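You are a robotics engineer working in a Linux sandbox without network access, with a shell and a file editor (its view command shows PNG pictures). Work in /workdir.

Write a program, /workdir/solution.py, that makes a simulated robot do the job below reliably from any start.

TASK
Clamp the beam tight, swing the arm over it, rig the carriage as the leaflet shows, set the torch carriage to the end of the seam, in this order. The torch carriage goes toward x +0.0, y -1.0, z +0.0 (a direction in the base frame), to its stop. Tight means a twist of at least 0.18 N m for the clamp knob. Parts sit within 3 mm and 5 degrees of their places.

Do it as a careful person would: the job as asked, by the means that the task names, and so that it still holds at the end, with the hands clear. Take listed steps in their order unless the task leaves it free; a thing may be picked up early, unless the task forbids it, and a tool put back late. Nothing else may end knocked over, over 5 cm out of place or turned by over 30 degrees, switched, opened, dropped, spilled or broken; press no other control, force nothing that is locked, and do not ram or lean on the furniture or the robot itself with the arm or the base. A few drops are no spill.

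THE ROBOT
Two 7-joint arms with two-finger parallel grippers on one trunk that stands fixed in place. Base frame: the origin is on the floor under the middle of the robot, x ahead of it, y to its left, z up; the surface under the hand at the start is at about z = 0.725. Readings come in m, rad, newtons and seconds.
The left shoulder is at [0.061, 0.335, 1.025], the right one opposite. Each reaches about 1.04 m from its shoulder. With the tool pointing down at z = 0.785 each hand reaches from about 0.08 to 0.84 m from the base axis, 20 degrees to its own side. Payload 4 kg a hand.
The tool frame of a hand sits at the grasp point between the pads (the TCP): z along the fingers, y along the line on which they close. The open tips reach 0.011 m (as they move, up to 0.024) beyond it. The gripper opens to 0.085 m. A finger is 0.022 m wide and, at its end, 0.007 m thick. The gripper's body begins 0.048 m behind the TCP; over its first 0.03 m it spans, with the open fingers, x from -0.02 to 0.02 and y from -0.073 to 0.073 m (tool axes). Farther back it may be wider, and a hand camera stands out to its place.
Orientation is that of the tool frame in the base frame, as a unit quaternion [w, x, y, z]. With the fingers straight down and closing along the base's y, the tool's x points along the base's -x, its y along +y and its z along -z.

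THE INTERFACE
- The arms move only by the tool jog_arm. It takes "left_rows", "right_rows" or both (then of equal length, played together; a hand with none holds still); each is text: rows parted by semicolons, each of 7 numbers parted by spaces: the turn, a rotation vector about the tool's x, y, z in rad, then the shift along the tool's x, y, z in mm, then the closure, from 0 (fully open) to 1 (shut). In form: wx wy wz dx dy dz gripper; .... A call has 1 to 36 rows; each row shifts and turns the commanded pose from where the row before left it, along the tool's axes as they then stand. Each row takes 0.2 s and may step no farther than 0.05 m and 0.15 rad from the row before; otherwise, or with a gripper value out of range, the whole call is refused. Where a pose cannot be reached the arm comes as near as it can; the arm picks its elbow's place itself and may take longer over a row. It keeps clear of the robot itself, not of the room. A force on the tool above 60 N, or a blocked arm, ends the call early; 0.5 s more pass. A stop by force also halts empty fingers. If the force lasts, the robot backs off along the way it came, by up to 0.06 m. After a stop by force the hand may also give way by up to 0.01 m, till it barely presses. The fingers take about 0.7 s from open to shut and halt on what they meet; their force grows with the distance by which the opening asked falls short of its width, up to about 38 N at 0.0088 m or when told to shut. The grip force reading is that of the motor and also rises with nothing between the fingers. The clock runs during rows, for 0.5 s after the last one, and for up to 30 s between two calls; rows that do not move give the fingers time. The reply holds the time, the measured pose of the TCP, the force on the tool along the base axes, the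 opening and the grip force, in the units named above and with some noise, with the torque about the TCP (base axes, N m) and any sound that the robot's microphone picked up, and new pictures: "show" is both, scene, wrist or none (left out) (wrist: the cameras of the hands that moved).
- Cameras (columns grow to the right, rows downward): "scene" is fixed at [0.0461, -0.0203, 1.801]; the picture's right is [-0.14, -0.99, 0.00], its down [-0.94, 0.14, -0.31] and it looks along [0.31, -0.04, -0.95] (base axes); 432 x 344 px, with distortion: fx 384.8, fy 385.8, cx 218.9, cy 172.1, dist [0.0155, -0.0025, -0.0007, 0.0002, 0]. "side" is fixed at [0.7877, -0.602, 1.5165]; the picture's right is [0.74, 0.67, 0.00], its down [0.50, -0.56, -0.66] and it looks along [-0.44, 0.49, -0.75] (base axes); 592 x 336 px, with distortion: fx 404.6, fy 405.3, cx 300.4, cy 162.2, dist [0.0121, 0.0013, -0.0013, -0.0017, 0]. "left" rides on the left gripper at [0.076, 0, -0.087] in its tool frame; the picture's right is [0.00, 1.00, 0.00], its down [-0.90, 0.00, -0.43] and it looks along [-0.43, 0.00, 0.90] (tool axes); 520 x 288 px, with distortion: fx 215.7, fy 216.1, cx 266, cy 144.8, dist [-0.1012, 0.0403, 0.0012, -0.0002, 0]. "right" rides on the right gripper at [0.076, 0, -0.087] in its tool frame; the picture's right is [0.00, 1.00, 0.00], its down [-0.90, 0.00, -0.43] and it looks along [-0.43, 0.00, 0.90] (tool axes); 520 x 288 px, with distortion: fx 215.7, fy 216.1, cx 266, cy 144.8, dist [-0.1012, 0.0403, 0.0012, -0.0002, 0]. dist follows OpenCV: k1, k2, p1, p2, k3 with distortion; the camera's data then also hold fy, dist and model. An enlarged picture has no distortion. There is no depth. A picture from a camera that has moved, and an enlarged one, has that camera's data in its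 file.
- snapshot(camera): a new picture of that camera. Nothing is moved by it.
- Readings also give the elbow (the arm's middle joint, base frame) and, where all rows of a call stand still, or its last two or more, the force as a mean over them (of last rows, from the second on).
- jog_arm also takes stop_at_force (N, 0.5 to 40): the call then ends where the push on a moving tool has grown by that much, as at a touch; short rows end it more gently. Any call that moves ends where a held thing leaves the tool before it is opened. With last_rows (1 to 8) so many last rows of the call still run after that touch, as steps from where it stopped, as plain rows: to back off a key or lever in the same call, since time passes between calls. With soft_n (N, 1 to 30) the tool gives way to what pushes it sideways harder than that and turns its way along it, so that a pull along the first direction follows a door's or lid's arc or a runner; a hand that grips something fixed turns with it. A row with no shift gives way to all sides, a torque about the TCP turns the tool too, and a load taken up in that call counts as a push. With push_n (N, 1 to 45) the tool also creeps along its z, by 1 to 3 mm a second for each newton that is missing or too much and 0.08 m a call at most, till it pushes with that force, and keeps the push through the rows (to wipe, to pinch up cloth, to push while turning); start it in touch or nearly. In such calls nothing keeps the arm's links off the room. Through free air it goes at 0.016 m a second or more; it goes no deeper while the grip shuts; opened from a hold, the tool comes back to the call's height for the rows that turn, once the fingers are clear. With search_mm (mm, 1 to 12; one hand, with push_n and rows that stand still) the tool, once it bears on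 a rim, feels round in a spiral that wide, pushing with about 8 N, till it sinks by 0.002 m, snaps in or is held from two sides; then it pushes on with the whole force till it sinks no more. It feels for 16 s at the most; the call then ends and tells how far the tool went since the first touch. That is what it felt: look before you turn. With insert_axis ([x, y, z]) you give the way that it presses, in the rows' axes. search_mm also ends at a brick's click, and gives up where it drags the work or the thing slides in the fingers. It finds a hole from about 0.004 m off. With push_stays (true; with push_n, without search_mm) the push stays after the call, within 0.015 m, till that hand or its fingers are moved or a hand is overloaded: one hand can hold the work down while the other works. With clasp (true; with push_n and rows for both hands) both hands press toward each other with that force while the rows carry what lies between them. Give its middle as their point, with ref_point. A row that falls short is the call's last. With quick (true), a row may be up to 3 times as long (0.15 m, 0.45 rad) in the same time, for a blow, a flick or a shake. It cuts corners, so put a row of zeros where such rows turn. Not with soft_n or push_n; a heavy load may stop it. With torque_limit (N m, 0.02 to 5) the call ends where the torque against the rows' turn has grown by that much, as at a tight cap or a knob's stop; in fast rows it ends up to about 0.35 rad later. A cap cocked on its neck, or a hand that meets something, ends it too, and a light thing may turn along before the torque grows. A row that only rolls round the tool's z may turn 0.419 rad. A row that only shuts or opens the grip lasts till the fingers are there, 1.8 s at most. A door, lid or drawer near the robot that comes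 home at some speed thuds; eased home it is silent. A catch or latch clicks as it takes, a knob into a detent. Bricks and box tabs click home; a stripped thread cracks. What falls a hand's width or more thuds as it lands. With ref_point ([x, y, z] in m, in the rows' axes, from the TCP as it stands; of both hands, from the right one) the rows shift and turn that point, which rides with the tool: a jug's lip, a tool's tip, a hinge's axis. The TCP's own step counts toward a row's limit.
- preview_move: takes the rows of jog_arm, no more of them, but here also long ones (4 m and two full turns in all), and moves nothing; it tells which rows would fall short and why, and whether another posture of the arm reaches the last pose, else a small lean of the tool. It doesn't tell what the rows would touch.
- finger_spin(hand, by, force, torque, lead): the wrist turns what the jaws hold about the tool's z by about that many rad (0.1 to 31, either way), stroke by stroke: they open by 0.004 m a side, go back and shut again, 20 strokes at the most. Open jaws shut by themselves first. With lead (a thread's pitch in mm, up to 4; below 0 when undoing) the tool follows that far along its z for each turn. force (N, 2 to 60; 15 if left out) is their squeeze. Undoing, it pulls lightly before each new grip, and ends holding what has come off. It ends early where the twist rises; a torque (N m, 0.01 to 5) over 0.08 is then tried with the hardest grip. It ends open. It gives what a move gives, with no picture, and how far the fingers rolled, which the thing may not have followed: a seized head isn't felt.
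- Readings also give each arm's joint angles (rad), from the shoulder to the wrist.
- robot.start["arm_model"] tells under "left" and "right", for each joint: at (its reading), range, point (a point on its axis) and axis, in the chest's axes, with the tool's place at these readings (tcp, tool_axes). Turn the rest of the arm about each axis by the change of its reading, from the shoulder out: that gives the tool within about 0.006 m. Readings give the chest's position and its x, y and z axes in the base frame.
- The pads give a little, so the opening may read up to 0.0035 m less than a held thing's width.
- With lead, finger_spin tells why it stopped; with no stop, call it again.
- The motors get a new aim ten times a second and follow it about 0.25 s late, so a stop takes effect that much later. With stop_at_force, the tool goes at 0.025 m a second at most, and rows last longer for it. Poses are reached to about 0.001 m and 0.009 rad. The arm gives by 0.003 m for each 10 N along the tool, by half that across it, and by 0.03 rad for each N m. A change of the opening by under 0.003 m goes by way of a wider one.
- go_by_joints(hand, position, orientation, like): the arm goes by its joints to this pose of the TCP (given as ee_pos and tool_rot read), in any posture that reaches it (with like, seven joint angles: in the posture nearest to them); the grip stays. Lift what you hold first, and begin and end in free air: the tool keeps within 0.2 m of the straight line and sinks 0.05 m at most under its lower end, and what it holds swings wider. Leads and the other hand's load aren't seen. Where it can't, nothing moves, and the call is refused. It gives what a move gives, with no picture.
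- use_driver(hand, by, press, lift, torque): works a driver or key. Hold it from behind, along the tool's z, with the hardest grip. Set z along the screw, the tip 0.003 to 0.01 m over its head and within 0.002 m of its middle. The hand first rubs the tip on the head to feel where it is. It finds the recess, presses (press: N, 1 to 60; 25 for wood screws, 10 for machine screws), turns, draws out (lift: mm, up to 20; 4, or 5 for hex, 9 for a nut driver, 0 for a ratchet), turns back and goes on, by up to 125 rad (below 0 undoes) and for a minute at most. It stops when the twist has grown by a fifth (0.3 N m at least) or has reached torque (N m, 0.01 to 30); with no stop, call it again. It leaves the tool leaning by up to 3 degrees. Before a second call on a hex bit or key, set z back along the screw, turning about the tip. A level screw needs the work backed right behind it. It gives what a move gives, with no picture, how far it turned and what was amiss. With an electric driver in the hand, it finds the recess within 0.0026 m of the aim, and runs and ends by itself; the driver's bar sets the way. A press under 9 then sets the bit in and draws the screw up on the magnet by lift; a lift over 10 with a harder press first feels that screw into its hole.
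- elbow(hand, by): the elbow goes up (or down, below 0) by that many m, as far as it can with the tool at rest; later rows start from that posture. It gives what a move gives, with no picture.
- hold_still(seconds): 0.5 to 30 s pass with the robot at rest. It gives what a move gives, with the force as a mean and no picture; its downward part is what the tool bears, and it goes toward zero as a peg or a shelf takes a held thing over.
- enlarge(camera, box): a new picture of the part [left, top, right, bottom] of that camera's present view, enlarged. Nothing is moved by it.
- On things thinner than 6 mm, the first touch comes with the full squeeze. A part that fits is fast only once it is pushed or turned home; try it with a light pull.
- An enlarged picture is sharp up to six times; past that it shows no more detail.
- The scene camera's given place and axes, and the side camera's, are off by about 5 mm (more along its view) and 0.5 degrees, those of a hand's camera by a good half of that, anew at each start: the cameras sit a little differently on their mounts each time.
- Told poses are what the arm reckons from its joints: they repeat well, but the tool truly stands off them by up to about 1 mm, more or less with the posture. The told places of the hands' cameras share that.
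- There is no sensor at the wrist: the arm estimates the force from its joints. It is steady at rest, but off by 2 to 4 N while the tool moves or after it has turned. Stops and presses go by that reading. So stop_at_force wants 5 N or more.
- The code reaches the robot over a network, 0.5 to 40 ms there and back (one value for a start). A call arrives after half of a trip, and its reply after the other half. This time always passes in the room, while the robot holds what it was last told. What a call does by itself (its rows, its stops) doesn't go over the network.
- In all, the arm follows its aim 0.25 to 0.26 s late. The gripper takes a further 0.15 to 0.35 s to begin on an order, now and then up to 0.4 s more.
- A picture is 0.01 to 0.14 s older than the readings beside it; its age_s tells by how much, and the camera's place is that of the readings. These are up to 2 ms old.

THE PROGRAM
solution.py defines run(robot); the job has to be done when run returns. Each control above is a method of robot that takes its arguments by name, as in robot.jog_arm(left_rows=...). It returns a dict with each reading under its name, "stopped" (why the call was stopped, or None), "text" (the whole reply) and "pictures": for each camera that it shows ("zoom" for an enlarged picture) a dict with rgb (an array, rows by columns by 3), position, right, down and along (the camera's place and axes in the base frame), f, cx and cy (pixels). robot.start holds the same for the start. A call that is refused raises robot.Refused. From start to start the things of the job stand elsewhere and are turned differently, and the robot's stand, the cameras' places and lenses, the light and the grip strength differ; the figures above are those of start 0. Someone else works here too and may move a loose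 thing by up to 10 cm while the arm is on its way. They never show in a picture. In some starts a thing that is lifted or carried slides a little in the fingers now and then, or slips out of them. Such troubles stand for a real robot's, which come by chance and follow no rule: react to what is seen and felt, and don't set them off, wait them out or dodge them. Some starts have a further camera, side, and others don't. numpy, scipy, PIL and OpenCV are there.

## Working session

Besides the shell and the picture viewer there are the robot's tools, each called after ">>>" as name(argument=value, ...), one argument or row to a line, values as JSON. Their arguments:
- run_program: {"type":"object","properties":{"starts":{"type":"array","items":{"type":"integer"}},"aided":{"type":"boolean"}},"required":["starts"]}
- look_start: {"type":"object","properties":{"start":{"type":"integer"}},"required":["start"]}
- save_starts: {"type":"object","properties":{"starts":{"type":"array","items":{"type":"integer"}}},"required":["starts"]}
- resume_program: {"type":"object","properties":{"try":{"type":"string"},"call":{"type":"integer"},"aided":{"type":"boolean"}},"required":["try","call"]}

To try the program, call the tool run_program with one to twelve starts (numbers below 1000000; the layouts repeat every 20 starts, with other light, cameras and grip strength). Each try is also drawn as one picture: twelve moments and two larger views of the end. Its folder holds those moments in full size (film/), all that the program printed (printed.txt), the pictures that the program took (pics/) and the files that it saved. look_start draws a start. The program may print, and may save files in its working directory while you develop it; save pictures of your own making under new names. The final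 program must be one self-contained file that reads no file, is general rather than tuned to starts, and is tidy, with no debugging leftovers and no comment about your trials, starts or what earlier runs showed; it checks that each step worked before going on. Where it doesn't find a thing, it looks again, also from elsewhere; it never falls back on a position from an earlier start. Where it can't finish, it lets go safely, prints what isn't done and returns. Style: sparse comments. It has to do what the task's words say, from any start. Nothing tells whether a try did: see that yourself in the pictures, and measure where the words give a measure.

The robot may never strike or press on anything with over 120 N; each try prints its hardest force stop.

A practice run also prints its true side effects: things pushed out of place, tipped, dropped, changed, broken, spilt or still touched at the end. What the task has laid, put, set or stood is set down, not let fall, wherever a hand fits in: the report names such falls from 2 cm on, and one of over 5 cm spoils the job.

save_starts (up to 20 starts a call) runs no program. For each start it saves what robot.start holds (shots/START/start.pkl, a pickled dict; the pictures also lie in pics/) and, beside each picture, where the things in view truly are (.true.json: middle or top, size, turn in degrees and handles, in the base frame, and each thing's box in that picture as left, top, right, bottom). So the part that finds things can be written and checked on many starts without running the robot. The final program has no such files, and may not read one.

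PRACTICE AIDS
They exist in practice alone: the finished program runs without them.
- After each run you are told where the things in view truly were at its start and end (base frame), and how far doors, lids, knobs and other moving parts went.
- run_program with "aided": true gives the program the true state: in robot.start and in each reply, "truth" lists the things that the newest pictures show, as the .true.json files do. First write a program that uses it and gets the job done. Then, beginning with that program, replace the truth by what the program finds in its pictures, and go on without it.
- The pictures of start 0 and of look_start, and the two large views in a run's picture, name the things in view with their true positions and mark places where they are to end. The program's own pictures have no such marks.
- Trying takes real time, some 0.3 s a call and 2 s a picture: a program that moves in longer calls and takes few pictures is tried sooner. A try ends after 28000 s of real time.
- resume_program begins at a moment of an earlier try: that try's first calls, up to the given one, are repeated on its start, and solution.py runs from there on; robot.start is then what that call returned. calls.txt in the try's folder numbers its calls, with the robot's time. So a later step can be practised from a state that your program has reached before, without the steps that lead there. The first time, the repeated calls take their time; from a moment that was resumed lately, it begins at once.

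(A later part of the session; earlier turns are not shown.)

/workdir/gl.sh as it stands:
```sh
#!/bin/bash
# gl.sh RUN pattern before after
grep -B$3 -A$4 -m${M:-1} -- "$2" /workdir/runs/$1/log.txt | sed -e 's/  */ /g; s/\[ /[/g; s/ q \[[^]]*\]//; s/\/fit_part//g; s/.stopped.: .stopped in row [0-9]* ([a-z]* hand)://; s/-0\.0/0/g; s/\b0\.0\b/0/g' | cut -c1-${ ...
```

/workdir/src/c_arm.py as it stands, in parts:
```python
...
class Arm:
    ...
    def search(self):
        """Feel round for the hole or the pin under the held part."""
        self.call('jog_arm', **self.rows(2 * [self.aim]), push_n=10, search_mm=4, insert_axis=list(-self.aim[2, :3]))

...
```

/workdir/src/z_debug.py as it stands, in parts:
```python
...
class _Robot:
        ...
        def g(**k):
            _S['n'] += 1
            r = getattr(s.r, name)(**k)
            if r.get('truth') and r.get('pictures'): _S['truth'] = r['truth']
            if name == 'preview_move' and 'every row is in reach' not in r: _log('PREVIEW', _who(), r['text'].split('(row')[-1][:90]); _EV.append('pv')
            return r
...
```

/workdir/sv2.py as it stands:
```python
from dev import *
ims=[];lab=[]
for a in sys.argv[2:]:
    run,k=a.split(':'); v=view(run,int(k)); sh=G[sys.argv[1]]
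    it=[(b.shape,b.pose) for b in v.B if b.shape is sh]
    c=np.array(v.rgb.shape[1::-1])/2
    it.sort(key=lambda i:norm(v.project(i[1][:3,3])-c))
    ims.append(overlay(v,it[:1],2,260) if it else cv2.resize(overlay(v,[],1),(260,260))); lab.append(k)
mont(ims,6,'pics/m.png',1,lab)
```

>>> run_program(
  starts=[220,221,222,224,225,226,227,228,229,230,231,219],
)

```text
start 220: the program ran to its end; ended at 1075 s after 550 calls; force stops 0; side effects: none; picture: runs/025_start220/film.png
truly, at the start (base frame, m): short tacked beam middle [0.292, -0.045, 0.737], turned -92.0 degrees; clamp strap middle [0.605, 0.014, 0.731], turned 14.0 degrees; clamp strap middle [0.373, -0.426, 0.731], turned -139.0 degrees; brake disc middle [0.484, 0.312, 0.73], turned 109.0 degrees; mini wire spool middle [0.64, 0.216, 0.738], turned -35.0 degrees; clamp knob middle [0.329, 0.236, 0.733], turned 147.0 degrees; clamp knob middle [0.6, -0.079, 0.733], turned 110.0 degrees; machine torch middle [0.52, -0.366, 0.798], turned -74.0 degrees; push handle middle [0.538, -0.429, 0.835], turned -74.0 degrees; spool cap middle [0.373, 0.398, 0.733], turned -149.0 degrees; torch carriage middle [0.511, 0.075, 0.767], slid to 0.0 (shut 0.0, open 0.22); swing arm middle [0.511, 0.015, 0.861], turned to 0.0 degrees (shut 0.0, open 90.0); torch block middle [0.529, -0.395, 0.771], turned -74.0 degrees; seam rig leaflet middle [0.761, -0.099, 0.858], turned -96.0 degrees
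truly, at the end (base frame, m): short tacked beam middle [0.401, -0.049, 0.759], turned -90.0 degrees; clamp strap middle [0.371, 0.109, 0.778], turned 87.0 degrees; clamp strap middle [0.371, -0.21, 0.778], turned -90.0 degrees; brake disc middle [0.511, -0.1, 0.782], turned 165.0 degrees; mini wire spool middle [0.511, -0.1, 0.8], turned -103.0 degrees; clamp knob middle [0.37, 0.11, 0.792], turned 125.0 degrees; clamp knob middle [0.37, -0.21, 0.792], turned 90.0 degrees; machine torch middle [0.401, -0.16, 0.85], turned -78.0 degrees; push handle middle [0.511, -0.204, 0.795], turned 31.0 degrees; spool cap middle [0.511, -0.1, 0.821], turned 142.0 degrees; torch carriage middle [0.511, -0.145, 0.767], slid to 0.22 (shut 0.0, open 0.22); torch block middle [0.529, -0.395, 0.771], turned -74.0 degrees
truly, parts that move: torch carriage slides from 0 (shut) to 220 (open) mm: 0 at the start, 0 to 220 on the way, 220 at the end; swing arm turns from 0 (shut) to 90 (open) degrees: 0 at the start, 0 to 90 on the way, 90 at the end
t=1075 real=1092 cpu=64 slid wire spool 18 s0.76

start 221: the program ran to its end; ended at 1097 s after 551 calls; force stops 0; side effects: none; picture: runs/025_start221/film.png
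truly, at the start (base frame, m): short tacked beam middle [0.234, 0.053, 0.737], turned -90.0 degrees; clamp strap middle [0.463, 0.488, 0.731], turned 82.0 degrees; clamp strap middle [0.331, -0.338, 0.731], turned 85.0 degrees; brake disc middle [0.452, 0.334, 0.73], turned 68.0 degrees; mini wire spool middle [0.564, 0.32, 0.738], turned 157.0 degrees; clamp knob middle [0.264, 0.443, 0.733], turned 42.0 degrees; clamp knob middle [0.364, -0.265, 0.733], turned -26.0 degrees; machine torch middle [0.56, -0.243, 0.798], turned -76.0 degrees; push handle middle [0.576, -0.306, 0.835], turned -76.0 degrees; spool cap middle [0.233, 0.273, 0.733], turned -98.0 degrees; torch carriage middle [0.461, 0.175, 0.767], slid to 0.0 (shut 0.0, open 0.22); swing arm middle [0.461, 0.115, 0.861], turned to 0.0 degrees (shut 0.0, open 90.0); torch block middle [0.568, -0.272, 0.771], turned -76.0 degrees; seam rig leaflet middle [0.731, 0.034, 0.858], turned -94.0 degrees
truly, at the end (base frame, m): short tacked beam middle [0.351, 0.05, 0.759], turned -90.0 degrees; clamp strap middle [0.32, 0.21, 0.778], turned 90.0 degrees; clamp strap middle [0.32, -0.11, 0.778], turned 90.0 degrees; brake disc middle [0.461, 0.0, 0.782], turned 125.0 degrees; mini wire spool middle [0.461, 0.0, 0.8], turned -124.0 degrees; clamp knob middle [0.32, 0.21, 0.792], turned 16.0 degrees; clamp knob middle [0.32, -0.11, 0.792], turned -53.0 degrees; machine torch middle [0.351, -0.06, 0.85], turned -77.0 degrees; push handle middle [0.461, -0.104, 0.795], turned 1.0 degrees; spool cap middle [0.461, 0.0, 0.821], turned -117.0 degrees; torch carriage middle [0.461, -0.045, 0.767], slid to 0.22 (shut 0.0, open 0.22)
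truly, parts that move: torch carriage slides from 0 (shut) to 220 (open) mm: 0 at the start, 0 to 220 on the way, 220 at the end; swing arm turns from 0 (shut) to 90 (open) degrees: 0 at the start, 0 to 90 on the way, 90 at the end
t=1097 real=1081 cpu=60

start 222: the program ran to its end; ended at 1162 s after 612 calls; force stops 0; side effects: none; picture: runs/025_start222/film.png
truly, at the start (base frame, m): short tacked beam middle [0.345, 0.177, 0.737], turned -92.0 degrees; clamp strap middle [0.625, 0.453, 0.731], turned -159.0 degrees; clamp strap middle [0.683, 0.063, 0.731], turned 54.0 degrees; brake disc middle [0.488, 0.456, 0.73], turned 77.0 degrees; mini wire spool middle [0.697, 0.446, 0.738], turned 178.0 degrees; clamp knob middle [0.425, 0.48, 0.733], turned -107.0 degrees; clamp knob middle [0.398, -0.164, 0.733], turned -8.0 degrees; machine torch middle [0.679, -0.144, 0.798], turned -122.0 degrees; push handle middle [0.644, -0.199, 0.835], turned -122.0 degrees; spool cap middle [0.438, 0.397, 0.733], turned 58.0 degrees; torch carriage middle [0.561, 0.225, 0.767], slid to 0.0 (shut 0.0, open 0.22); swing arm middle [0.561, 0.165, 0.861], turned to 0.0 degrees (shut 0.0, open 90.0); torch block middle [0.663, -0.17, 0.771], turned -122.0 degrees
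truly, at the end (base frame, m): short tacked beam middle [0.451, 0.1, 0.759], turned -90.0 degrees; clamp strap middle [0.42, 0.261, 0.778], turned -90.0 degrees; clamp strap middle [0.42, -0.06, 0.778], turned 90.0 degrees; brake disc middle [0.561, 0.05, 0.782], turned 115.0 degrees; mini wire spool middle [0.561, 0.051, 0.8], turned -121.0 degrees; clamp knob middle [0.42, 0.26, 0.792], turned -144.0 degrees; clamp knob middle [0.42, -0.06, 0.792], turned -49.0 degrees; machine torch middle [0.451, -0.01, 0.85], turned -89.0 degrees; push handle middle [0.561, -0.054, 0.795], turned -44.0 degrees; spool cap middle [0.561, 0.05, 0.821], turned 105.0 degrees; torch carriage middle [0.561, 0.005, 0.767], slid to 0.22 (shut 0.0, open 0.22)
truly, parts that move: torch carriage slides from 0 (shut) to 220 (open) mm: 0 at the start, 0 to 220 on the way, 220 at the end; swing arm turns from 0 (shut) to 90 (open) degrees: 0 at the start, 0 to 90 on the way, 90 at the end
t=1162 real=1117 cpu=75 217 TROUBLE the clamp knob has been moved | thud | 531 TROUBLE the held thing left the tool | search torch

start 224: the program ran to its end; ended at 1252 s after 674 calls; force stops 0; side effects: none; picture: runs/025_start224/film.png
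truly, at the start (base frame, m): short tacked beam middle [0.29, 0.253, 0.737], turned -100.0 degrees; clamp strap middle [0.427, 0.455, 0.731], turned 3.0 degrees; clamp strap middle [0.314, -0.169, 0.731], turned -148.0 degrees; brake disc middle [0.529, 0.56, 0.73], turned 106.0 degrees; mini wire spool middle [0.588, 0.213, 0.738], turned 166.0 degrees; clamp knob middle [0.364, 0.615, 0.733], turned -4.0 degrees; clamp knob middle [0.379, -0.139, 0.733], turned -10.0 degrees; machine torch middle [0.488, -0.181, 0.798], turned -92.0 degrees; push handle middle [0.486, -0.246, 0.835], turned -92.0 degrees; spool cap middle [0.543, 0.451, 0.733], turned -85.0 degrees; torch carriage middle [0.511, 0.275, 0.767], slid to 0.0 (shut 0.0, open 0.22); swing arm middle [0.511, 0.215, 0.861], turned to 0.0 degrees (shut 0.0, open 90.0); torch block middle [0.487, -0.211, 0.771], turned -92.0 degrees; seam rig leaflet middle [0.786, 0.211, 0.858], turned -81.0 degrees
truly, at the end (base frame, m): short tacked beam middle [0.401, 0.15, 0.759], turned -90.0 degrees; clamp strap middle [0.37, 0.31, 0.778], turned -90.0 degrees; clamp strap middle [0.37, -0.01, 0.778], turned -90.0 degrees; brake disc middle [0.512, 0.1, 0.782], turned 143.0 degrees; mini wire spool middle [0.512, 0.1, 0.8], turned -125.0 degrees; clamp knob middle [0.37, 0.31, 0.792], turned -38.0 degrees; clamp knob middle [0.37, -0.01, 0.792], turned -29.0 degrees; machine torch middle [0.401, 0.04, 0.85], turned -90.0 degrees; push handle middle [0.511, -0.004, 0.796], turned 49.0 degrees; spool cap middle [0.511, 0.1, 0.821], turned -43.0 degrees; torch carriage middle [0.511, 0.055, 0.767], slid to 0.22 (shut 0.0, open 0.22)
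truly, parts that move: torch carriage slides from 0 (shut) to 220 (open) mm: 0 at the start, 0 to 220 on the way, 220 at the end; swing arm turns from 0 (shut) to 90 (open) degrees: 0 at the start, 0 to 90 on the way, 90 at the end
t=1252 real=1224 cpu=78

start 225: the program ran to its end; ended at 1188 s after 586 calls; force stops 0; side effects: none; picture: runs/025_start225/film.png
truly, at the start (base frame, m): short tacked beam middle [0.396, -0.11, 0.737], turned -92.0 degrees; clamp strap middle [0.507, 0.28, 0.731], turned 155.0 degrees; clamp strap middle [0.777, -0.509, 0.731], turned -126.0 degrees; brake disc middle [0.531, 0.148, 0.73], turned 150.0 degrees; mini wire spool middle [0.786, 0.133, 0.738], turned 37.0 degrees; clamp knob middle [0.711, 0.205, 0.733], turned 100.0 degrees; clamp knob middle [0.673, -0.11, 0.733], turned -75.0 degrees; machine torch middle [0.508, -0.472, 0.798], turned -116.0 degrees; push handle middle [0.479, -0.53, 0.835], turned -116.0 degrees; spool cap middle [0.707, 0.076, 0.733], turned 73.0 degrees; torch carriage middle [0.611, -0.025, 0.767], slid to 0.0 (shut 0.0, open 0.22); torch block middle [0.494, -0.498, 0.771], turned -116.0 degrees; swing arm middle [0.611, -0.085, 0.861], turned to 0.0 degrees (shut 0.0, open 90.0)
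truly, at the end (base frame, m): short tacked beam middle [0.501, -0.15, 0.759], turned -90.0 degrees; clamp strap middle [0.47, 0.01, 0.778], turned 90.0 degrees; clamp strap middle [0.47, -0.31, 0.778], turned -90.0 degrees; brake disc middle [0.611, -0.199, 0.782], turned -134.0 degrees; mini wire spool middle [0.611, -0.2, 0.8], turned -26.0 degrees; clamp knob middle [0.47, 0.01, 0.792], turned 60.0 degrees; clamp knob middle [0.47, -0.31, 0.792], turned -104.0 degrees; machine torch middle [0.501, -0.26, 0.85], turned -120.0 degrees; push handle middle [0.611, -0.304, 0.795], turned 0.0 degrees; spool cap middle [0.611, -0.2, 0.821], turned 23.0 degrees; torch carriage middle [0.611, -0.245, 0.767], slid to 0.22 (shut 0.0, open 0.22); torch block middle [0.494, -0.498, 0.771], turned -116.0 degrees; swing arm middle [0.566, -0.26, 0.861], turned to 90.0 degrees (shut 0.0, open 90.0)
truly, parts that move: torch carriage slides from 0 (shut) to 220 (open) mm: 0 at the start, 0 to 220 on the way, 220 at the end; swing arm turns from 0 (shut) to 90 (open) degrees: 0 at the start, 0 to 90 on the way, 90 at the end
t=1188 real=1138 cpu=71 190 TROUBLE the fingers did not close on the clamp strap

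start 226: the program ran to its end; ended at 1092 s after 541 calls; force stops 0; side effects: none; picture: runs/025_start226/film.png
truly, at the start (base frame, m): short tacked beam middle [0.341, -0.016, 0.737], turned -89.0 degrees; clamp strap middle [0.425, 0.291, 0.731], turned 82.0 degrees; clamp strap middle [0.358, -0.291, 0.731], turned 26.0 degrees; brake disc middle [0.466, 0.426, 0.73], turned -80.0 degrees; mini wire spool middle [0.662, 0.349, 0.738], turned 42.0 degrees; clamp knob middle [0.405, 0.355, 0.733], turned -42.0 degrees; clamp knob middle [0.414, -0.366, 0.733], turned 152.0 degrees; machine torch middle [0.495, -0.279, 0.798], turned -82.0 degrees; push handle middle [0.504, -0.344, 0.835], turned -82.0 degrees; spool cap middle [0.59, 0.294, 0.733], turned 19.0 degrees; torch carriage middle [0.561, 0.125, 0.767], slid to 0.0 (shut 0.0, open 0.22); swing arm middle [0.561, 0.065, 0.861], turned to 0.0 degrees (shut 0.0, open 90.0); torch block middle [0.499, -0.309, 0.771], turned -82.0 degrees; seam rig leaflet middle [0.732, -0.042, 0.858], turned -90.0 degrees
truly, at the end (base frame, m): short tacked beam middle [0.451, 0.0, 0.759], turned -90.0 degrees; clamp strap middle [0.419, 0.16, 0.778], turned 90.0 degrees; clamp strap middle [0.42, -0.16, 0.778], turned 90.0 degrees; brake disc middle [0.561, -0.05, 0.782], turned -42.0 degrees; mini wire spool middle [0.561, -0.05, 0.8], turned 113.0 degrees; clamp knob middle [0.42, 0.16, 0.792], turned -78.0 degrees; clamp knob middle [0.42, -0.16, 0.792], turned 123.0 degrees; machine torch middle [0.451, -0.11, 0.85], turned -75.0 degrees; push handle middle [0.561, -0.154, 0.795], turned 0.0 degrees; spool cap middle [0.561, -0.05, 0.821], turned -30.0 degrees; torch carriage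 middle [0.561, -0.095, 0.767], slid to 0.22 (shut 0.0, open 0.22); torch block middle [0.499, -0.309, 0.771], turned -82.0 degrees
truly, parts that move: torch carriage slides from 0 (shut) to 220 (open) mm: 0 at the start, 0 to 220 on the way, 220 at the end; swing arm turns from 0 (shut) to 90 (open) degrees: 0 at the start, 0 to 90 on the way, 90 at the end
t=1092 real=1072 cpu=60

start 227: the program ran to its end; ended at 1107 s after 551 calls; force stops 0; side effects: none; picture: runs/025_start227/film.png
truly, at the start (base frame, m): short tacked beam middle [0.228, -0.03, 0.737], turned -82.0 degrees; clamp strap middle [0.456, 0.303, 0.731], turned -82.0 degrees; clamp strap middle [0.591, -0.138, 0.731], turned -135.0 degrees; brake disc middle [0.386, 0.395, 0.73], turned 66.0 degrees; mini wire spool middle [0.553, 0.269, 0.738], turned -112.0 degrees; clamp knob middle [0.345, 0.248, 0.733], turned 166.0 degrees; clamp knob middle [0.594, -0.364, 0.733], turned 159.0 degrees; machine torch middle [0.42, -0.383, 0.798], turned -113.0 degrees; push handle middle [0.394, -0.443, 0.835], turned -113.0 degrees; spool cap middle [0.508, 0.412, 0.733], turned 172.0 degrees; torch carriage middle [0.461, 0.075, 0.767], slid to 0.0 (shut 0.0, open 0.22); swing arm middle [0.461, 0.015, 0.861], turned to 0.0 degrees (shut 0.0, open 90.0); seam rig leaflet middle [0.76, -0.005, 0.858], turned -94.0 degrees; torch block middle [0.408, -0.41, 0.771], turned -113.0 degrees
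truly, at the end (base frame, m): short tacked beam middle [0.352, -0.05, 0.759], turned -90.0 degrees; clamp strap middle [0.32, 0.109, 0.778], turned -90.0 degrees; clamp strap middle [0.32, -0.21, 0.778], turned -90.0 degrees; brake disc middle [0.461, -0.1, 0.782], turned 110.0 degrees; mini wire spool middle [0.461, -0.1, 0.8], turned 162.0 degrees; clamp knob middle [0.32, 0.11, 0.792], turned 130.0 degrees; clamp knob middle [0.32, -0.21, 0.792], turned 134.0 degrees; machine torch middle [0.351, -0.16, 0.85], turned -104.0 degrees; push handle middle [0.461, -0.204, 0.796], turned 0.0 degrees; spool cap middle [0.461, -0.1, 0.821], turned 98.0 degrees; torch carriage middle [0.461, -0.145, 0.767], slid to 0.22 (shut 0.0, open 0.22); torch block middle [0.408, -0.41, 0.771], turned -113.0 degrees
truly, parts that move: torch carriage slides from 0 (shut) to 220 (open) mm: 0 at the start, 0 to 220 on the way, 220 at the end; swing arm turns from 0 (shut) to 90 (open) degrees: 0 at the start, 0 to 90 on the way, 89.9 at the end
t=1107 real=1055 cpu=60

start 228: the program ran to its end; ended at 1094 s after 554 calls; force stops 0; side effects: none; picture: runs/025_start228/film.png
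truly, at the start (base frame, m): short tacked beam middle [0.44, -0.018, 0.737], turned -92.0 degrees; clamp strap middle [0.657, 0.278, 0.731], turned -57.0 degrees; clamp strap middle [0.771, -0.422, 0.731], turned -32.0 degrees; brake disc middle [0.55, 0.4, 0.73], turned 45.0 degrees; mini wire spool middle [0.452, 0.411, 0.738], turned -78.0 degrees; clamp knob middle [0.575, 0.275, 0.733], turned -118.0 degrees; clamp knob middle [0.746, -0.167, 0.733], turned -21.0 degrees; machine torch middle [0.769, -0.235, 0.798], turned -91.0 degrees; push handle middle [0.767, -0.3, 0.835], turned -91.0 degrees; spool cap middle [0.717, 0.38, 0.733], turned -161.0 degrees; torch carriage middle [0.661, 0.125, 0.767], slid to 0.0 (shut 0.0, open 0.22); swing arm middle [0.661, 0.065, 0.861], turned to 0.0 degrees (shut 0.0, open 90.0)
truly, at the end (base frame, m): short tacked beam middle [0.551, 0.0, 0.759], turned -90.0 degrees; clamp strap middle [0.519, 0.16, 0.778], turned -90.0 degrees; clamp strap middle [0.52, -0.16, 0.778], turned -90.0 degrees; brake disc middle [0.661, -0.05, 0.782], turned 92.0 degrees; mini wire spool middle [0.661, -0.05, 0.8], turned -11.0 degrees; clamp knob middle [0.52, 0.16, 0.792], turned -151.0 degrees; clamp knob middle [0.52, -0.16, 0.792], turned -47.0 degrees; machine torch middle [0.551, -0.11, 0.85], turned -90.0 degrees; push handle middle [0.661, -0.154, 0.796], turned -13.0 degrees; spool cap middle [0.661, -0.05, 0.821], turned 131.0 degrees; torch carriage middle [0.661, -0.095, 0.767], slid to 0.22 (shut 0.0, open 0.22)
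truly, parts that move: torch carriage slides from 0 (shut) to 220 (open) mm: 0 at the start, 0 to 220 on the way, 220 at the end; swing arm turns from 0 (shut) to 90 (open) degrees: 0 at the start, 0 to 90 on the way, 90 at the end
t=1094 real=1066 cpu=64

start 229: the program ran to its end; ended at 1177 s after 607 calls; force stops 0; side effects: none; picture: runs/025_start229/film.png
truly, at the start (base frame, m): short tacked beam middle [0.565, 0.115, 0.737], turned 99.0 degrees; clamp strap middle [0.246, 0.446, 0.731], turned 37.0 degrees; clamp strap middle [0.341, -0.394, 0.731], turned -82.0 degrees; brake disc middle [0.339, 0.393, 0.73], turned 114.0 degrees; mini wire spool middle [0.531, 0.352, 0.738], turned -8.0 degrees; clamp knob middle [0.378, 0.321, 0.733], turned 14.0 degrees; clamp knob middle [0.221, 0.086, 0.733], turned -155.0 degrees; machine torch middle [0.521, -0.281, 0.798], turned -65.0 degrees; push handle middle [0.549, -0.339, 0.835], turned -65.0 degrees; spool cap middle [0.322, 0.304, 0.733], turned -175.0 degrees; torch carriage middle [0.461, 0.125, 0.767], slid to 0.0 (shut 0.0, open 0.22); swing arm middle [0.461, 0.065, 0.861], turned to 0.0 degrees (shut 0.0, open 90.0); torch block middle [0.534, -0.308, 0.771], turned -65.0 degrees; seam rig leaflet middle [0.745, 0.057, 0.858], turned -84.0 degrees
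truly, at the end (base frame, m): short tacked beam middle [0.351, 0.0, 0.759], turned 90.0 degrees; clamp strap middle [0.319, 0.16, 0.778], turned 90.0 degrees; clamp strap middle [0.32, -0.16, 0.778], turned -90.0 degrees; brake disc middle [0.461, -0.05, 0.782], turned 159.0 degrees; mini wire spool middle [0.461, -0.05, 0.8], turned 65.0 degrees; clamp knob middle [0.32, 0.16, 0.792], turned -17.0 degrees; clamp knob middle [0.32, -0.16, 0.792], turned -177.0 degrees; machine torch middle [0.351, -0.11, 0.85], turned -60.0 degrees; push handle middle [0.461, -0.154, 0.796], turned 32.0 degrees; spool cap middle [0.461, -0.05, 0.821], turned -127.0 degrees; torch carriage middle [0.461, -0.095, 0.767], slid to 0.22 (shut 0.0, open 0.22); torch block middle [0.534, -0.308, 0.771], turned -65.0 degrees
truly, parts that move: torch carriage slides from 0 (shut) to 220 (open) mm: 0 at the start, 0 to 220 on the way, 220 at the end; swing arm turns from 0 (shut) to 90 (open) degrees: 0 at the start, 0 to 90 on the way, 90 at the end
t=1177 real=1142 cpu=75 by_joints

start 230: the program ran to its end; ended at 1101 s after 556 calls; force stops 0; side effects: none; picture: runs/025_start230/film.png
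truly, at the start (base frame, m): short tacked beam middle [0.337, 0.001, 0.737], turned -90.0 degrees; clamp strap middle [0.582, 0.319, 0.731], turned -163.0 degrees; clamp strap middle [0.645, -0.452, 0.731], turned -146.0 degrees; brake disc middle [0.439, 0.442, 0.73], turned 73.0 degrees; mini wire spool middle [0.541, 0.487, 0.738], turned -21.0 degrees; clamp knob middle [0.397, 0.284, 0.733], turned 174.0 degrees; clamp knob middle [0.648, -0.098, 0.733], turned 176.0 degrees; machine torch middle [0.435, -0.322, 0.798], turned -97.0 degrees; push handle middle [0.427, -0.386, 0.835], turned -97.0 degrees; spool cap middle [0.327, 0.378, 0.733], turned 32.0 degrees; torch carriage middle [0.561, 0.125, 0.767], slid to 0.0 (shut 0.0, open 0.22); swing arm middle [0.561, 0.065, 0.861], turned to 0.0 degrees (shut 0.0, open 90.0); torch block middle [0.431, -0.351, 0.771], turned -97.0 degrees; seam rig leaflet middle [0.847, 0.123, 0.858], turned -97.0 degrees
truly, at the end (base frame, m): short tacked beam middle [0.451, 0.001, 0.759], turned -90.0 degrees; clamp strap middle [0.421, 0.161, 0.778], turned -90.0 degrees; clamp strap middle [0.42, -0.159, 0.778], turned -90.0 degrees; brake disc middle [0.561, -0.05, 0.782], turned 111.0 degrees; mini wire spool middle [0.561, -0.049, 0.8], turned 35.0 degrees; clamp knob middle [0.42, 0.16, 0.792], turned 156.0 degrees; clamp knob middle [0.42, -0.16, 0.792], turned 142.0 degrees; machine torch middle [0.451, -0.11, 0.85], turned -90.0 degrees; push handle middle [0.561, -0.154, 0.795], turned 0.0 degrees; spool cap middle [0.561, -0.05, 0.821], turned 74.0 degrees; torch carriage middle [0.561, -0.095, 0.767], slid to 0.22 (shut 0.0, open 0.22); torch block middle [0.431, -0.351, 0.771], turned -97.0 degrees
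truly, parts that move: torch carriage slides from 0 (shut) to 220 (open) mm: 0 at the start, 0 to 220 on the way, 220 at the end; swing arm turns from 0 (shut) to 90 (open) degrees: 0 at the start, 0 to 90 on the way, 90 at the end
t=1101 real=1085 cpu=61

start 231: the program ran to its end; ended at 1160 s after 600 calls; force stops 0; side effects: none; picture: runs/025_start231/film.png
truly, at the start (base frame, m): short tacked beam middle [0.294, 0.134, 0.737], turned -91.0 degrees; clamp strap middle [0.345, 0.507, 0.731], turned -155.0 degrees; clamp strap middle [0.384, -0.272, 0.731], turned 168.0 degrees; brake disc middle [0.436, 0.325, 0.73], turned 25.0 degrees; mini wire spool middle [0.597, 0.457, 0.738], turned -95.0 degrees; clamp knob middle [0.556, 0.37, 0.733], turned 112.0 degrees; clamp knob middle [0.585, 0.051, 0.733], turned -76.0 degrees; machine torch middle [0.534, -0.279, 0.798], turned -91.0 degrees; push handle middle [0.533, -0.344, 0.835], turned -91.0 degrees; spool cap middle [0.407, 0.456, 0.733], turned 171.0 degrees; torch carriage middle [0.511, 0.175, 0.767], slid to 0.0 (shut 0.0, open 0.22); swing arm middle [0.511, 0.115, 0.861], turned to 0.0 degrees (shut 0.0, open 90.0); torch block middle [0.533, -0.309, 0.771], turned -91.0 degrees; seam rig leaflet middle [0.752, -0.036, 0.858], turned -98.0 degrees
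truly, at the end (base frame, m): short tacked beam middle [0.401, 0.05, 0.759], turned -90.0 degrees; clamp strap middle [0.369, 0.21, 0.778], turned 91.0 degrees; clamp strap middle [0.37, -0.11, 0.778], turned 90.0 degrees; brake disc middle [0.511, 0.001, 0.782], turned 81.0 degrees; mini wire spool middle [0.511, 0.001, 0.8], turned -31.0 degrees; clamp knob middle [0.37, 0.21, 0.792], turned 87.0 degrees; clamp knob middle [0.37, -0.11, 0.792], turned -100.0 degrees; machine torch middle [0.401, -0.06, 0.85], turned -90.0 degrees; push handle middle [0.511, -0.104, 0.795], turned 1.0 degrees; spool cap middle [0.511, 0.0, 0.821], turned -138.0 degrees; torch carriage middle [0.511, -0.045, 0.767], slid to 0.22 (shut 0.0, open 0.22); torch block middle [0.533, -0.309, 0.771], turned -91.0 degrees
truly, parts that move: torch carriage slides from 0 (shut) to 220 (open) mm: 0 at the start, 0 to 220 on the way, 220 at the end; swing arm turns from 0 (shut) to 90 (open) degrees: 0 at the start, 0 to 90 on the way, 90 at the end
t=1160 real=1096 cpu=70 435 TROUBLE the fingers did not close on the spool cap | search torch

start 219: the program ran to its end; ended at 1188 s after 630 calls; force stops 0; side effects: none; picture: runs/025_start219/film.png
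truly, at the start (base frame, m): short tacked beam middle [0.389, 0.161, 0.737], turned -89.0 degrees; clamp strap middle [0.557, 0.582, 0.731], turned 19.0 degrees; clamp strap middle [0.452, -0.282, 0.731], turned -127.0 degrees; brake disc middle [0.784, 0.505, 0.73], turned 154.0 degrees; mini wire spool middle [0.73, 0.384, 0.738], turned 74.0 degrees; clamp knob middle [0.421, 0.502, 0.733], turned 61.0 degrees; clamp knob middle [0.43, -0.178, 0.733], turned -140.0 degrees; machine torch middle [0.61, -0.158, 0.798], turned -64.0 degrees; push handle middle [0.639, -0.216, 0.835], turned -64.0 degrees; spool cap middle [0.672, 0.474, 0.733], turned 83.0 degrees; torch carriage middle [0.611, 0.275, 0.767], slid to 0.0 (shut 0.0, open 0.22); swing arm middle [0.611, 0.215, 0.861], turned to 0.0 degrees (shut 0.0, open 90.0); torch block middle [0.623, -0.185, 0.771], turned -64.0 degrees
truly, at the end (base frame, m): short tacked beam middle [0.501, 0.15, 0.759], turned -90.0 degrees; clamp strap middle [0.47, 0.31, 0.778], turned -90.0 degrees; clamp strap middle [0.471, -0.009, 0.778], turned -90.0 degrees; brake disc middle [0.61, 0.1, 0.782], turned 56.0 degrees; mini wire spool middle [0.611, 0.101, 0.8], turned 153.0 degrees; clamp knob middle [0.47, 0.31, 0.792], turned 25.0 degrees; clamp knob middle [0.47, -0.01, 0.792], turned -174.0 degrees; machine torch middle [0.501, 0.04, 0.85], turned -60.0 degrees; push handle middle [0.611, -0.004, 0.795], turned 59.0 degrees; spool cap middle [0.611, 0.1, 0.821], turned 134.0 degrees; torch carriage middle [0.611, 0.055, 0.767], slid to 0.22 (shut 0.0, open 0.22)
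truly, parts that move: torch carriage slides from 0 (shut) to 220 (open) mm: 0 at the start, 0 to 220 on the way, 220 at the end; swing arm turns from 0 (shut) to 90 (open) degrees: 0 at the start, 0 to 90 on the way, 89.9 at the end
t=1188 real=1103 cpu=72 202 TROUBLE the held thing left the tool | 238 TROUBLE the held thing left the tool
```

```bash
cd /workdir; for r in 225 231; do echo == $r; W=150 ./gl.sh 025_start$r 'did not close' 7 0; grep -A40 'did not close' runs/025_start$r/log.txt | grep -m1 'NOTE hunt' | cut -c1-150; done; echo; grep -e 'NOTE find' runs/025_start224/log.txt | sed -e 's/  */ /g' | cut -c1-90 | head -40
```

```text
== 225
 185 251.8 l travel/go/approach [-43.7 430.0 96.7] y-115 l0 e[-0.6 0.1 -0.8] r[-2 -1 0] F [-1.6 -0.6 0.2] w36.4 
 186 253.1 l travel/go/approach [-43.5 430.1 87.1] y-115 l0 e[-0.4 0.2 0.2] r[-2 -1 0] F [-1.8 1.2 0.2] w36.4 
 187 view 40 approach
NOTE examine/approach clamp strap q0.88 True [-43.1 430.0 6.0] z[0 0 -57.3] x65.5 d[0 0.1 0]
 188 254.4 l reach_in/take [-43.0 430.0 78.7] y-115 l0 e[0 0 -0.2] r[-2 -1 -3] F [-0.6 0.5 -0.1] w36.4 
 189 257.6 l reach_in/take [-42.4 430.7 26.8] y-115 l0 e[0.6 0.7 -0.1] r[-2 -1 -3] F [-1.9 -0.1 0.4] w36.4 
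 190 258.9 l grip/take [-42.4 430.7 26.8] y-115 l0 e[0.4 0.4 0] r[-1 -1 -2] F [-1.7 -0.4 0.6] w0.0 
## 190 TROUBLE the fingers did not close on the clamp strap
NOTE hunt/fit_part clamp strap q0.87 True [-45.6 519.0   6.0] z[ 0.0 -0.0 57.3] x61.4 d[-2.5 89.0 -0.0]
== 231
 430 900.8 l travel/go/approach [-42.8 406.4 98.3] y-158 l0 e[0.2 0.4 -0.5] r[1 6 1] F [-0.4 1.4 0.6] w38.0 
 431 902.1 l travel/go/approach [-43.5 406.0 87.2] y-158 l0 e[-0.5 0 0] r[2 2 1] F [0.5 1.1 1.8] w38.0 
 432 view 78 approach
NOTE examine/approach spool cap q0.82 True [-42.1 404.3 8.0] z[0 0 57.3] x-157.9 d[0.9 -1.8 0]
 433 903.5 l reach_in/take [-42.3 404.1 78.7] y-158 l0 e[-0.2 -0.2 -0.5] r[1 -4 1] F [0.1 4.4 1.4] w38.0 
 434 906.6 l reach_in/take [-41.8 403.9 26.8] y-158 l0 e[0.3 -0.4 -0.4] r[1 -4 1] F [-0.4 -1.2 -0.1] w38.0 
 435 907.9 l grip/take [-41.8 403.9 26.8] y-158 l0 e[0.2 -0.3 -0.3] r[0 -3 1] F [0.4 -1.5 -0.6] w0.0 
## 435 TROUBLE the fingers did not close on the spool cap
NOTE hunt/fit_part spool cap q0.67 True [ 10.3 433.5   8.0] z[-0.0  0.0 57.3] x-136.5 d[52.4 29.2  0.0]

NOTE find_tall_things/explore q0.55 True [241.6 47.4 0.0] z[-46.4 -7.2 32.9] x8.8 
NOTE find_block/find_tall_things/explore q0.46 True [ 32.5 -359.9 93.0] z[ 0.0 0.0 57.3] x
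NOTE find_block/find_tall_things/explore push handle q0.59 True [ 31.5 -396.0 118.0] z[ 0.
NOTE find_block/find_tall_things/explore torch q0.40 True [ 33.2 -330.4 113.0] z[ 0.0 0.0 
NOTE find_tall_things/find_things/explore q0.59 True [243.1 46.1 0.0] z[-46.4 -7.1 32.9] x
NOTE find_block/find_tall_things/find_things q0.54 True [ 37.8 -360.6 93.0] z[ 0.0 0.0 57.
NOTE find_block/find_tall_things/find_things push handle q0.63 True [ 36.8 -396.0 118.0] z
NOTE find_block/find_tall_things/find_things torch q0.43 True [ 38.6 -330.9 113.0] z[ 0.0 
NOTE find_things/explore beam q0.66 True [-160.4 102.7 12.5] z[ 0.0 0.0 57.3] x80.4 
NOTE find_things/explore wire spool q0.69 True [137.7 63.4 13.0] z[ 0.0 0.0 57.3] x126.5 
NOTE find_things/explore clamp strap q0.86 True [-136.1 -318.7 6.0] z[ 0.0 0.0 57.3] x122.
NOTE find_things/explore clamp strap q0.85 True [-23.5 305.6 6.0] z[ 0.0 0.0 57.3] x93.9 
NOTE find_things/explore brake disc q0.87 True [ 79.1 410.5 5.0] z[ 0.0 0.0 57.3] x83.4 
NOTE find_things/explore clamp knob q0.88 True [-85.8 465.1 8.5] z[ 0.0 0.0 57.3] x111.7 
NOTE find_things/explore clamp knob q0.71 True [ -70.6 -288.9 8.5] z[ 0.0 0.0 57.3] x-171.
NOTE find_things/explore spool cap q0.76 True [ 93.5 301.3 8.0] z[ 0.0 0.0 57.3] x94.3 
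```

```bash
cd /workdir && for r in 224 221; do grep -E '^ *[0-9]+ view' runs/025_start$r/log.txt | awk '{print $4}' | sort | uniq -c | sort -rn | head -8 | tr '\n' ';' | sed 's/  */ /g'; echo; done; grep -e PLAN -e 'NOTE hunt' -e 'NOTE leads' runs/025_start224/log.txt | cut -c1-60 | head -30; sed -n 1,94p src/a_model.py
```

```text
 22 approach/fit_part; 14 close_views/approach/fit_part; 14 calibrate/explore; 13 check_hold/lower/insert; 12 close_views/fit_part; 11 fit_part; 10 survey/explore; 8 sight_carriage/fit_part;
 16 approach/fit_part; 14 calibrate/explore; 11 close_views/approach/fit_part; 10 survey/explore; 10 check_hold/lower/insert; 9 close_views/fit_part; 8 fit_part; 5 sight_carriage/fit_part;
PLAN beam right cost 3.7 seat True grasp [-0.0  0.0 14.6] pi
PLAN clamp strap left cost 4.1 seat True grasp [ 0.0  0.0 20
PLAN clamp strap left cost 4.3 seat True grasp [ 0.0  0.0 20
PLAN clamp knob left cost 2.9 seat True grasp [ 0.0  0.0 17.
PLAN clamp knob right cost 2.0 seat True grasp [ 0.0  0.0 17
PLAN brake disc left cost 5.3 seat True grasp [ 0.0  0.0 20.
PLAN wire spool left cost 1.5 seat True grasp [0.0 0.0 8.4] 
PLAN spool cap left cost 2.5 seat True grasp [-0.0  0.0 19.2
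PLAN spool cap left cost 2.1 seat True grasp [ 0.0  0.0 17.7
PLAN spool cap left cost 2.1 seat True grasp [ 0.0  0.0 17.7
PLAN spool cap left cost 2.1 seat True grasp [ 0.0  0.0 17.7
PLAN push handle left cost 5.6 seat True grasp [-0.0  0.0 13
PLAN torch left cost 2.6 seat True grasp [ 0.0  0.0 13.0] pi
"""Clamp the beam, swing the arm over it, rig the torch carriage and run it to the end of the seam.

Lengths are in mm. Poses are 4 x 4 matrices in the rig's frame, which lies on the table under the
middle of the rig's plate. Things are found by fitting simple solids to the hand cameras' pictures.
"""
from collections import namedtuple
from contextlib import suppress
from functools import lru_cache
from itertools import product, takewhile

import cv2
import numpy as np
from scipy import ndimage
from scipy.optimize import least_squares
from scipy.spatial.transform import Rotation

X, Y, Z = np.eye(3)
norm = np.linalg.norm


# ---------------------------------------------------------------- geometry

def turn(vector):
    return Rotation.from_rotvec(vector).as_matrix()


def turn_of(matrix):
    return Rotation.from_matrix(matrix).as_rotvec()


def frame(position=(0, 0, 0), axes=np.eye(3)):
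    pose = np.eye(4)
    pose[:3, :3], pose[:3, 3] = axes, position
    return pose


def inverse(pose):
    return frame(-pose[:3, 3] @ pose[:3, :3], pose[:3, :3].T)


def shifted(pose, shift):
    return frame(pose[:3, 3] + shift, pose[:3, :3])


def raised(pose, height):
    return shifted(pose, height * Z)


def turned(vector):
    return frame(axes=turn(vector))


def difference(a, b):
    """The shift and the turn, in the axes of pose a, that lead to pose b."""
    change = inverse(a) @ b
    return change[:3, 3], turn_of(change[:3, :3])


def between(a, b, share):
    shift, twist = difference(a, b)
    return a @ frame(share * shift, turn(share * twist))


def carry(pose, points):
    return np.asarray(points, float) @ pose[:3, :3].T + pose[:3, 3]


def local(pose, points):
    return (np.asarray(points, float) - pose[:3, 3]) @ pose[:3, :3]


def unit(vectors):
    return vectors / (norm(vectors, axis=-1, keepdims=True) + 1e-12)


def angle(a, b):
    return np.arctan2(norm(np.cross(a, b)), np.dot(a, b))


def swing(a, b):
    """The shortest turn, as a vector, that takes direction a to direction b."""
    return unit(np.cross(a, b)) * angle(a, b)


def spread(low, high, spacing):
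    return np.linspace(low, high, int(np.ceil((high - low) / spacing)) + 1)


def grid(*axes):
    return np.stack(np.meshgrid(*axes, indexing='ij'), -1)


# ---------------------------------------------------------------- models
```

```bash
cd /workdir && awk '/PLAN spool cap/{p=1} /PLAN push/{p=0} p' runs/025_start224/log.txt | grep -e 'cap' -e 'sink' -e 'feel/insert' | sed -e 's/  */ /g; s/\[ /[/g; s/ q \[[^]]*\]//; s/\/fit_part//g; s/.stopped.: .stopped in row [0-9]* ([a-z]* hand)://; s/-0\.0/0/g; s/\b0\.0\b/0/g; s/ e\[[^]]*\] r\[[^]]*\]//' | cut -c1-170; python3 sv2.py CAP 025_start224:{78,79,80,81,82,83}
```

```text
PLAN spool cap left cost 2.5 seat True grasp [0 0 19.2] pick [93.5 301.3 27.2] y-161 l0 put [61.0 170.0 115.2] y-120 l0 0.7s
NOTE examine/approach spool cap q0.85 True [92.9 300.8 8.0] z[0 0 57.3] x-160.7 d[-0.6 -0.5 0]
HOLD spool cap view 79 sup 0.79 d [0.5 0 -0.3] deg [0 0 0] foot [0.5 0 -0.3]
 434 911.1 l feel/sink/lower [60.9 169.9 117.4] y-120 l0 F [-0.2 1.1 0.7] w23.7 { TOUCH"}
 435 912.4 l feel/sink/lower [60.9 169.8 117.4] y-120 l0 F [-0.8 0 1.1] w23.7 { TOUCH"}
 436 915.2 l feel/insert [60.7 169.9 112.2] y-120 l0 F [0.5 -0.3 0.3] w23.7 { TOUCH"}
 437 917.7 l feel/insert [60.8 170.0 113.4] y-120 l0 F [-1.0 -0.3 3.1] w23.7 { TOUCH"}
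 438 920.7 l feel/insert [60.5 170.1 113.3] y-120 l0 F [-1.8 0.1 6.0] w23.7 { TOUCH"}
NOTE examine spool cap q0.84 True [60.7 170.1 98.0] z[0 0 57.3] x-119.9 d[0.1 -0.2 4.4]
PLAN spool cap left cost 2.1 seat True grasp [0 0 17.7] pick [60.7 170.1 115.7] y120 l0 put [61.0 170.0 113.7] y120 l0 2.1s
NOTE examine/approach spool cap q0.85 True [61.1 170.6 97.4] z[0 0 57.3] x120.1 d[0.4 0.5 -0.6]
HOLD spool cap view 86 sup 0.82 d [0.5 -0.8 -1.0] deg [-0.1 -0.1 0] foot [0.5 -0.8 -1.0]
 475 961.9 l feel/sink/lower [60.7 169.8 115.1] y120 l0 F [-1.4 1.5 0.7] w23.7 { TOUCH"}
 476 963.0 l feel/sink/lower [60.7 169.8 115.1] y120 l0 F [-0.5 0.1 0.6] w23.7 { TOUCH"}
 477 965.6 l feel/insert [60.7 169.6 112.6] y120 l0 F [0.2 -0.8 -0.4] w23.7 { TOUCH"}
 478 968.1 l feel/insert [60.7 169.8 113.6] y120 l0 F [-0.2 0 4.0] w23.7 { TOUCH"}
 479 971.1 l feel/insert [60.8 169.6 113.5] y120 l0 F [-0.8 0.1 5.9] w23.7 { TOUCH"}
NOTE examine spool cap q0.85 True [61.3 170.2 98.2] z[0 0 57.3] x119.9 d[0.6 0.4 2.6]
PLAN spool cap left cost 2.1 seat True grasp [0 0 17.7] pick [61.3 170.2 115.9] y120 l0 put [61.0 170.0 113.7] y120 l0 2.9s
NOTE examine/approach spool cap q0.85 True [61.2 170.2 97.9] z[0 0 57.3] x119.9 d[-0.1 0 -0.3]
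HOLD spool cap view 93 sup 0.82 d [0.1 -0.7 -0.8] deg [-0.1 0.2 0] foot [0.1 -0.7 -0.8]
 514 1011.3 l feel/sink/lower [60.8 169.8 115.5] y120 l0 F [0.3 -0.4 0.3] w23.7 { TOUCH"}
 515 1012.6 l feel/sink/lower [60.8 169.7 115.5] y120 l0 F [0.1 0.4 1.1] w23.7 { TOUCH"}
 516 1015.0 l feel/insert [60.7 169.5 112.5] y120 l0 F [-0.1 1.3 0.3] w23.7 { TOUCH"}
 517 1017.6 l feel/insert [61.3 169.6 113.5] y120 l0 F [-1.9 -0.2 3.5] w23.7 { TOUCH"}
 518 1020.7 l feel/insert [60.6 169.3 112.2] y120 l0 F [-1.7 -0.6 4.7] w23.7 { TOUCH"}
NOTE examine spool cap q0.86 True [60.6 170.6 96.2] z[0 0 57.3] x120.0 d[0.1 1.2 1.8]
PLAN spool cap left cost 2.1 seat True grasp [0 0 17.7] pick [60.6 170.6 113.9] y120 l0 put [61.0 170.0 113.7] y120 l0 2.8s
NOTE examine/approach spool cap q0.86 True [60.7 170.6 96.1] z[0 0 57.3] x120.0 d[0.1 0 -0.2]
HOLD spool cap view 100 sup 0.83 d [0 -0.8 -0.5] deg [-0.1 0.1 0] foot [0 -0.7 -0.5]
 552 1059.7 l feel/sink/lower [61.0 169.4 123.1] y120 l0 F [0 -0.5 -0.3] w23.7 { TOUCH"}
 553 1061.4 l feel/sink/lower [60.7 169.4 114.5] y120 l0 F [-1.6 -0.3 -2.1] w23.7 { TOUCH", 'heard': 'snap'}
 554 1064.1 l feel/insert [60.7 168.9 112.5] y120 l0 F [-1.4 0.8 -0.2] w23.7 { TOUCH"}
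NOTE examine spool cap q0.85 True [60.9 170.4 96.0] z[0 0 57.3] x119.9 d[0.4 1.2 1.7]
DONE fit_part spool cap
```

```bash
cd /workdir && cat > t25.py <<'E'
import sys,re,glob
name=sys.argv[1]
for r in sys.argv[2:]:
    on=False; out=[]
    for l in open(r+'/log.txt'):
        if l.startswith('PLAN'):
            on=name in l
            if on: m=re.search(r'grasp \[([^\]]*)\].*put \[([^\]]*)\] y(\S+) l(\d+)',l); gz=float(m[2].split()[2]); g=m[1].split(); head='| g%s l%s:'%(g[2],m[4])
        m=re.match(r'\s*\d+\s+[\d.]+ [lr] feel/(\w+)\S*\s+\[([^\]]*)\]',l)
        if on and m:
            if head: out.append(head); head=None
            out.append('%s%.1f%s'%('P' if m[1]=='insert' else '',float(m[2].split()[2])-gz,'*' if 'snap' in l or 'click' in l else ''))
    print(r[-3:],' '.join(out))
E
python3 t25.py 'spool cap' runs/02[135]_*
```

```text
200 | g19.2 l0: 10.2 10.2 0.2 P0.5
201 | g20.7 l7: 1.7 1.7 P0.3*
202 | g19.2 l0: 1.8 1.8 P-1.8 P-1.8 P-2.0 | g17.7 l0: 1.9 1.9 P-1.4 P-0.5 P-1.4 | g17.7 l0: 2.3 2.3 P-1.4*
203 | g19.2 l0: 2.4 2.4 P-0.4*
204 | g19.2 l0: 0.7 0.7 P-0.4*
205 | g19.2 l0: 1.9 1.9 P0.8*
206 | g19.2 l0: 2.0 0.9* P0.7
207 | g19.2 l0: 2.2 2.2 P-2.9*
208 | g19.2 l0: 1.0 1.0 P-3.0 P-2.2 P-3.2 | g19.2 l0: 1.4 1.4 P-3.1*
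209 | g20.7 l7: 3.6 2.0* 2.0 P-3.1
211 | g19.2 l0: 1.7 0.5* P0.1
213 | g19.2 l0: 1.0 1.0 P-0.5*
203 | g19.2 l0: 1.4 1.4 P-0.5*
209 | g20.7 l7: 2.2 1.0* P-3.2
210 | g19.2 l0: 1.6 1.6 P0.2*
212 | g19.2 l0: 2.4 2.4 P-2.5*
213 | g19.2 l0: 0.6* P0.6
214 | g19.2 l0: 1.6 1.7 P-2.8*
215 | g19.2 l0: 1.6 0.4* P0.3
216 | g19.2 l0: 1.7 1.7 P0.4*
217 | g19.2 l0: 2.1 2.1 P-0.1*
218 | g19.2 l0: 9.2 1.8 0.3* P0.3
219 | g25.2 l52: 0.1 | g19.2 l0: -0.3 | g19.2 l0: 0.1 | g19.2 l0: -0.5 | g19.2 l0: 0.3 | g19.2 l0: 0.2
223 | g19.2 l0: 1.4 0.1* P0.0
219 | g19.2 l0: 1.8 1.8 P-3.2*
220 | g19.2 l0: 2.2 1.2* P1.1
221 | g20.7 l7: 1.8 1.8 P-2.6*
222 | g19.2 l0: 2.0 2.0 P0.7*
224 | g19.2 l0: 2.2 2.2 P-3.0 P-1.8 P-1.9 | g17.7 l0: 1.4 1.4 P-1.1 P-0.1 P-0.2 | g17.7 l0: 1.8 1.8 P-1.2 P-0.2 P-1.5 | g17.7 l0: 9.4 0.8* P-1.2
225 | g19.2 l0: 1.5 1.5 P-2.2*
226 | g19.2 l0: 1.4 1.4 P0.1*
227 | g19.2 l0: 1.5 1.5 P-3.3*
228 | g19.2 l0: 1.6 1.6 P-3.7*
229 | g20.7 l7: 1.5 0.4* P-3.7
230 | g19.2 l0: 2.3 2.3 P0.8*
231 | g19.2 l0: 1.6 0.7* P0.7
```

```bash
cd /workdir && python3 t25.py 'push handle' runs/02[35]_* | sed 's/| g[0-9.]* //g' | tr '\n' ';'; echo; echo; python3 t25.py 'torch' runs/02[35]_* | sed 's/| g[0-9.]* //g' | tr '\n' ';'; echo; grep -E '^ *(434|436|437|438) ' runs/025_start224/calls.txt | cut -c1-420; sed -n 1,3p runs/025_start224/calls.txt | cut -c1-200
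```

```text
203 l0: 13.6 4.6 4.5 P0.0*;209 l0: 4.1 3.9 P-0.6*;210 l0: 5.3 3.6 3.6 P-1.4*;212 l0: 5.0 4.9 P0.3*;213 l0: 4.4 4.4 P-0.1*;214 l0: 5.0 5.0 P-8.9*;215 l0: 4.9 4.4 P-0.2*;216 l0: 4.2 4.2 P-0.4*;217 l7: 6.0 5.0 5.0 P0.1*;218 l15: 4.2 4.2 P0.1*;219 ;223 l0: 5.3 4.7 P0.2*;219 l22: 5.2 4.7 P0.3*;220 l0: 14.1 5.9 5.4 P0.2*;221 l0: 4.3 3.8 P-0.4*;222 l15: 5.3 4.9 P0.4*;224 l7: 4.7 4.5 P-0.6*;225 l0: 14.7 4.9 4.7 P-0.1*;226 l0: 4.9 4.9 P0.5*;227 l0: 4.7 4.6 P-0.1*;228 l15: 5.4 5.3 P0.2*;229 l0: 4.7 4.7 P0.4*;230 l0: 5.0 5.0 P0.7*;231 l0: 5.0 4.8 P0.6*;

203 l0: 5.7 4.7* 4.7 P4.7 -86.6 -86.6;209 l0: 1.7 0.6* 0.6 P0.6 -87.1 -87.0;210 l0: 3.0 0.6* P0.6 -86.8 -86.7;212 l0: 2.5 1.4* 1.4 P1.4 -86.5 -86.6;213 l0: 5.0 1.0* P1.0 -87.2 -87.1;214 l0: 49.3 0.6* P0.4 -86.8 -87.0;215 l0: 49.3 49.6 0.5 P0.5 -87.0 -86.9;216 l0: 5.4 1.0* P1.0 -87.3 -87.2;217 l0: 49.2 49.3 0.8 P0.8 -88.6 -88.5;218 l15: 1.9 0.5* P0.5 -86.2 -86.1;219 ;223 l0: 5.3 1.4* P1.4 -87.9 -88.1;219 l7: 1.7 0.8* 0.8 P0.7 -86.9 -87.1;220 l0: 5.6 3.2* 3.2 P3.2 -87.0 -87.0;221 l0: 5.5 3.1* 3.1 P3.0 -87.5 -87.4;222 l0: 50.3 50.4 1.2 P1.2 -87.1 -87.0;224 l0: 2.5 1.4* 1.4 P1.3 -88.0 -87.9 -88.2;225 l0: 2.8 1.7* 1.7 P1.7 -86.4 -86.3;226 l0: 2.8 1.7* P1.7 -87.9 -87.8;227 l0: 5.4 1.6* 1.6 P1.5 -86.4 -86.4;228 l7: 49.4 0.7* P0.7 -86.5 -86.4;229 l0: 2.5 1.6* 1.6 P1.6 -86.7 -86.7;230 l0: 5.6 0.5* P0.5 -87.1 -87.0;231 l0: 49.7 49.6 0.7 P0.7 -87.2 -87.0;
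434 911.1 s jog_arm
436 915.2 s jog_arm
437 917.7 s jog_arm
438 920.7 s jog_arm
1 1.1 s jog_arm
2 1.2 s preview_move
3 4.4 s jog_arm
```

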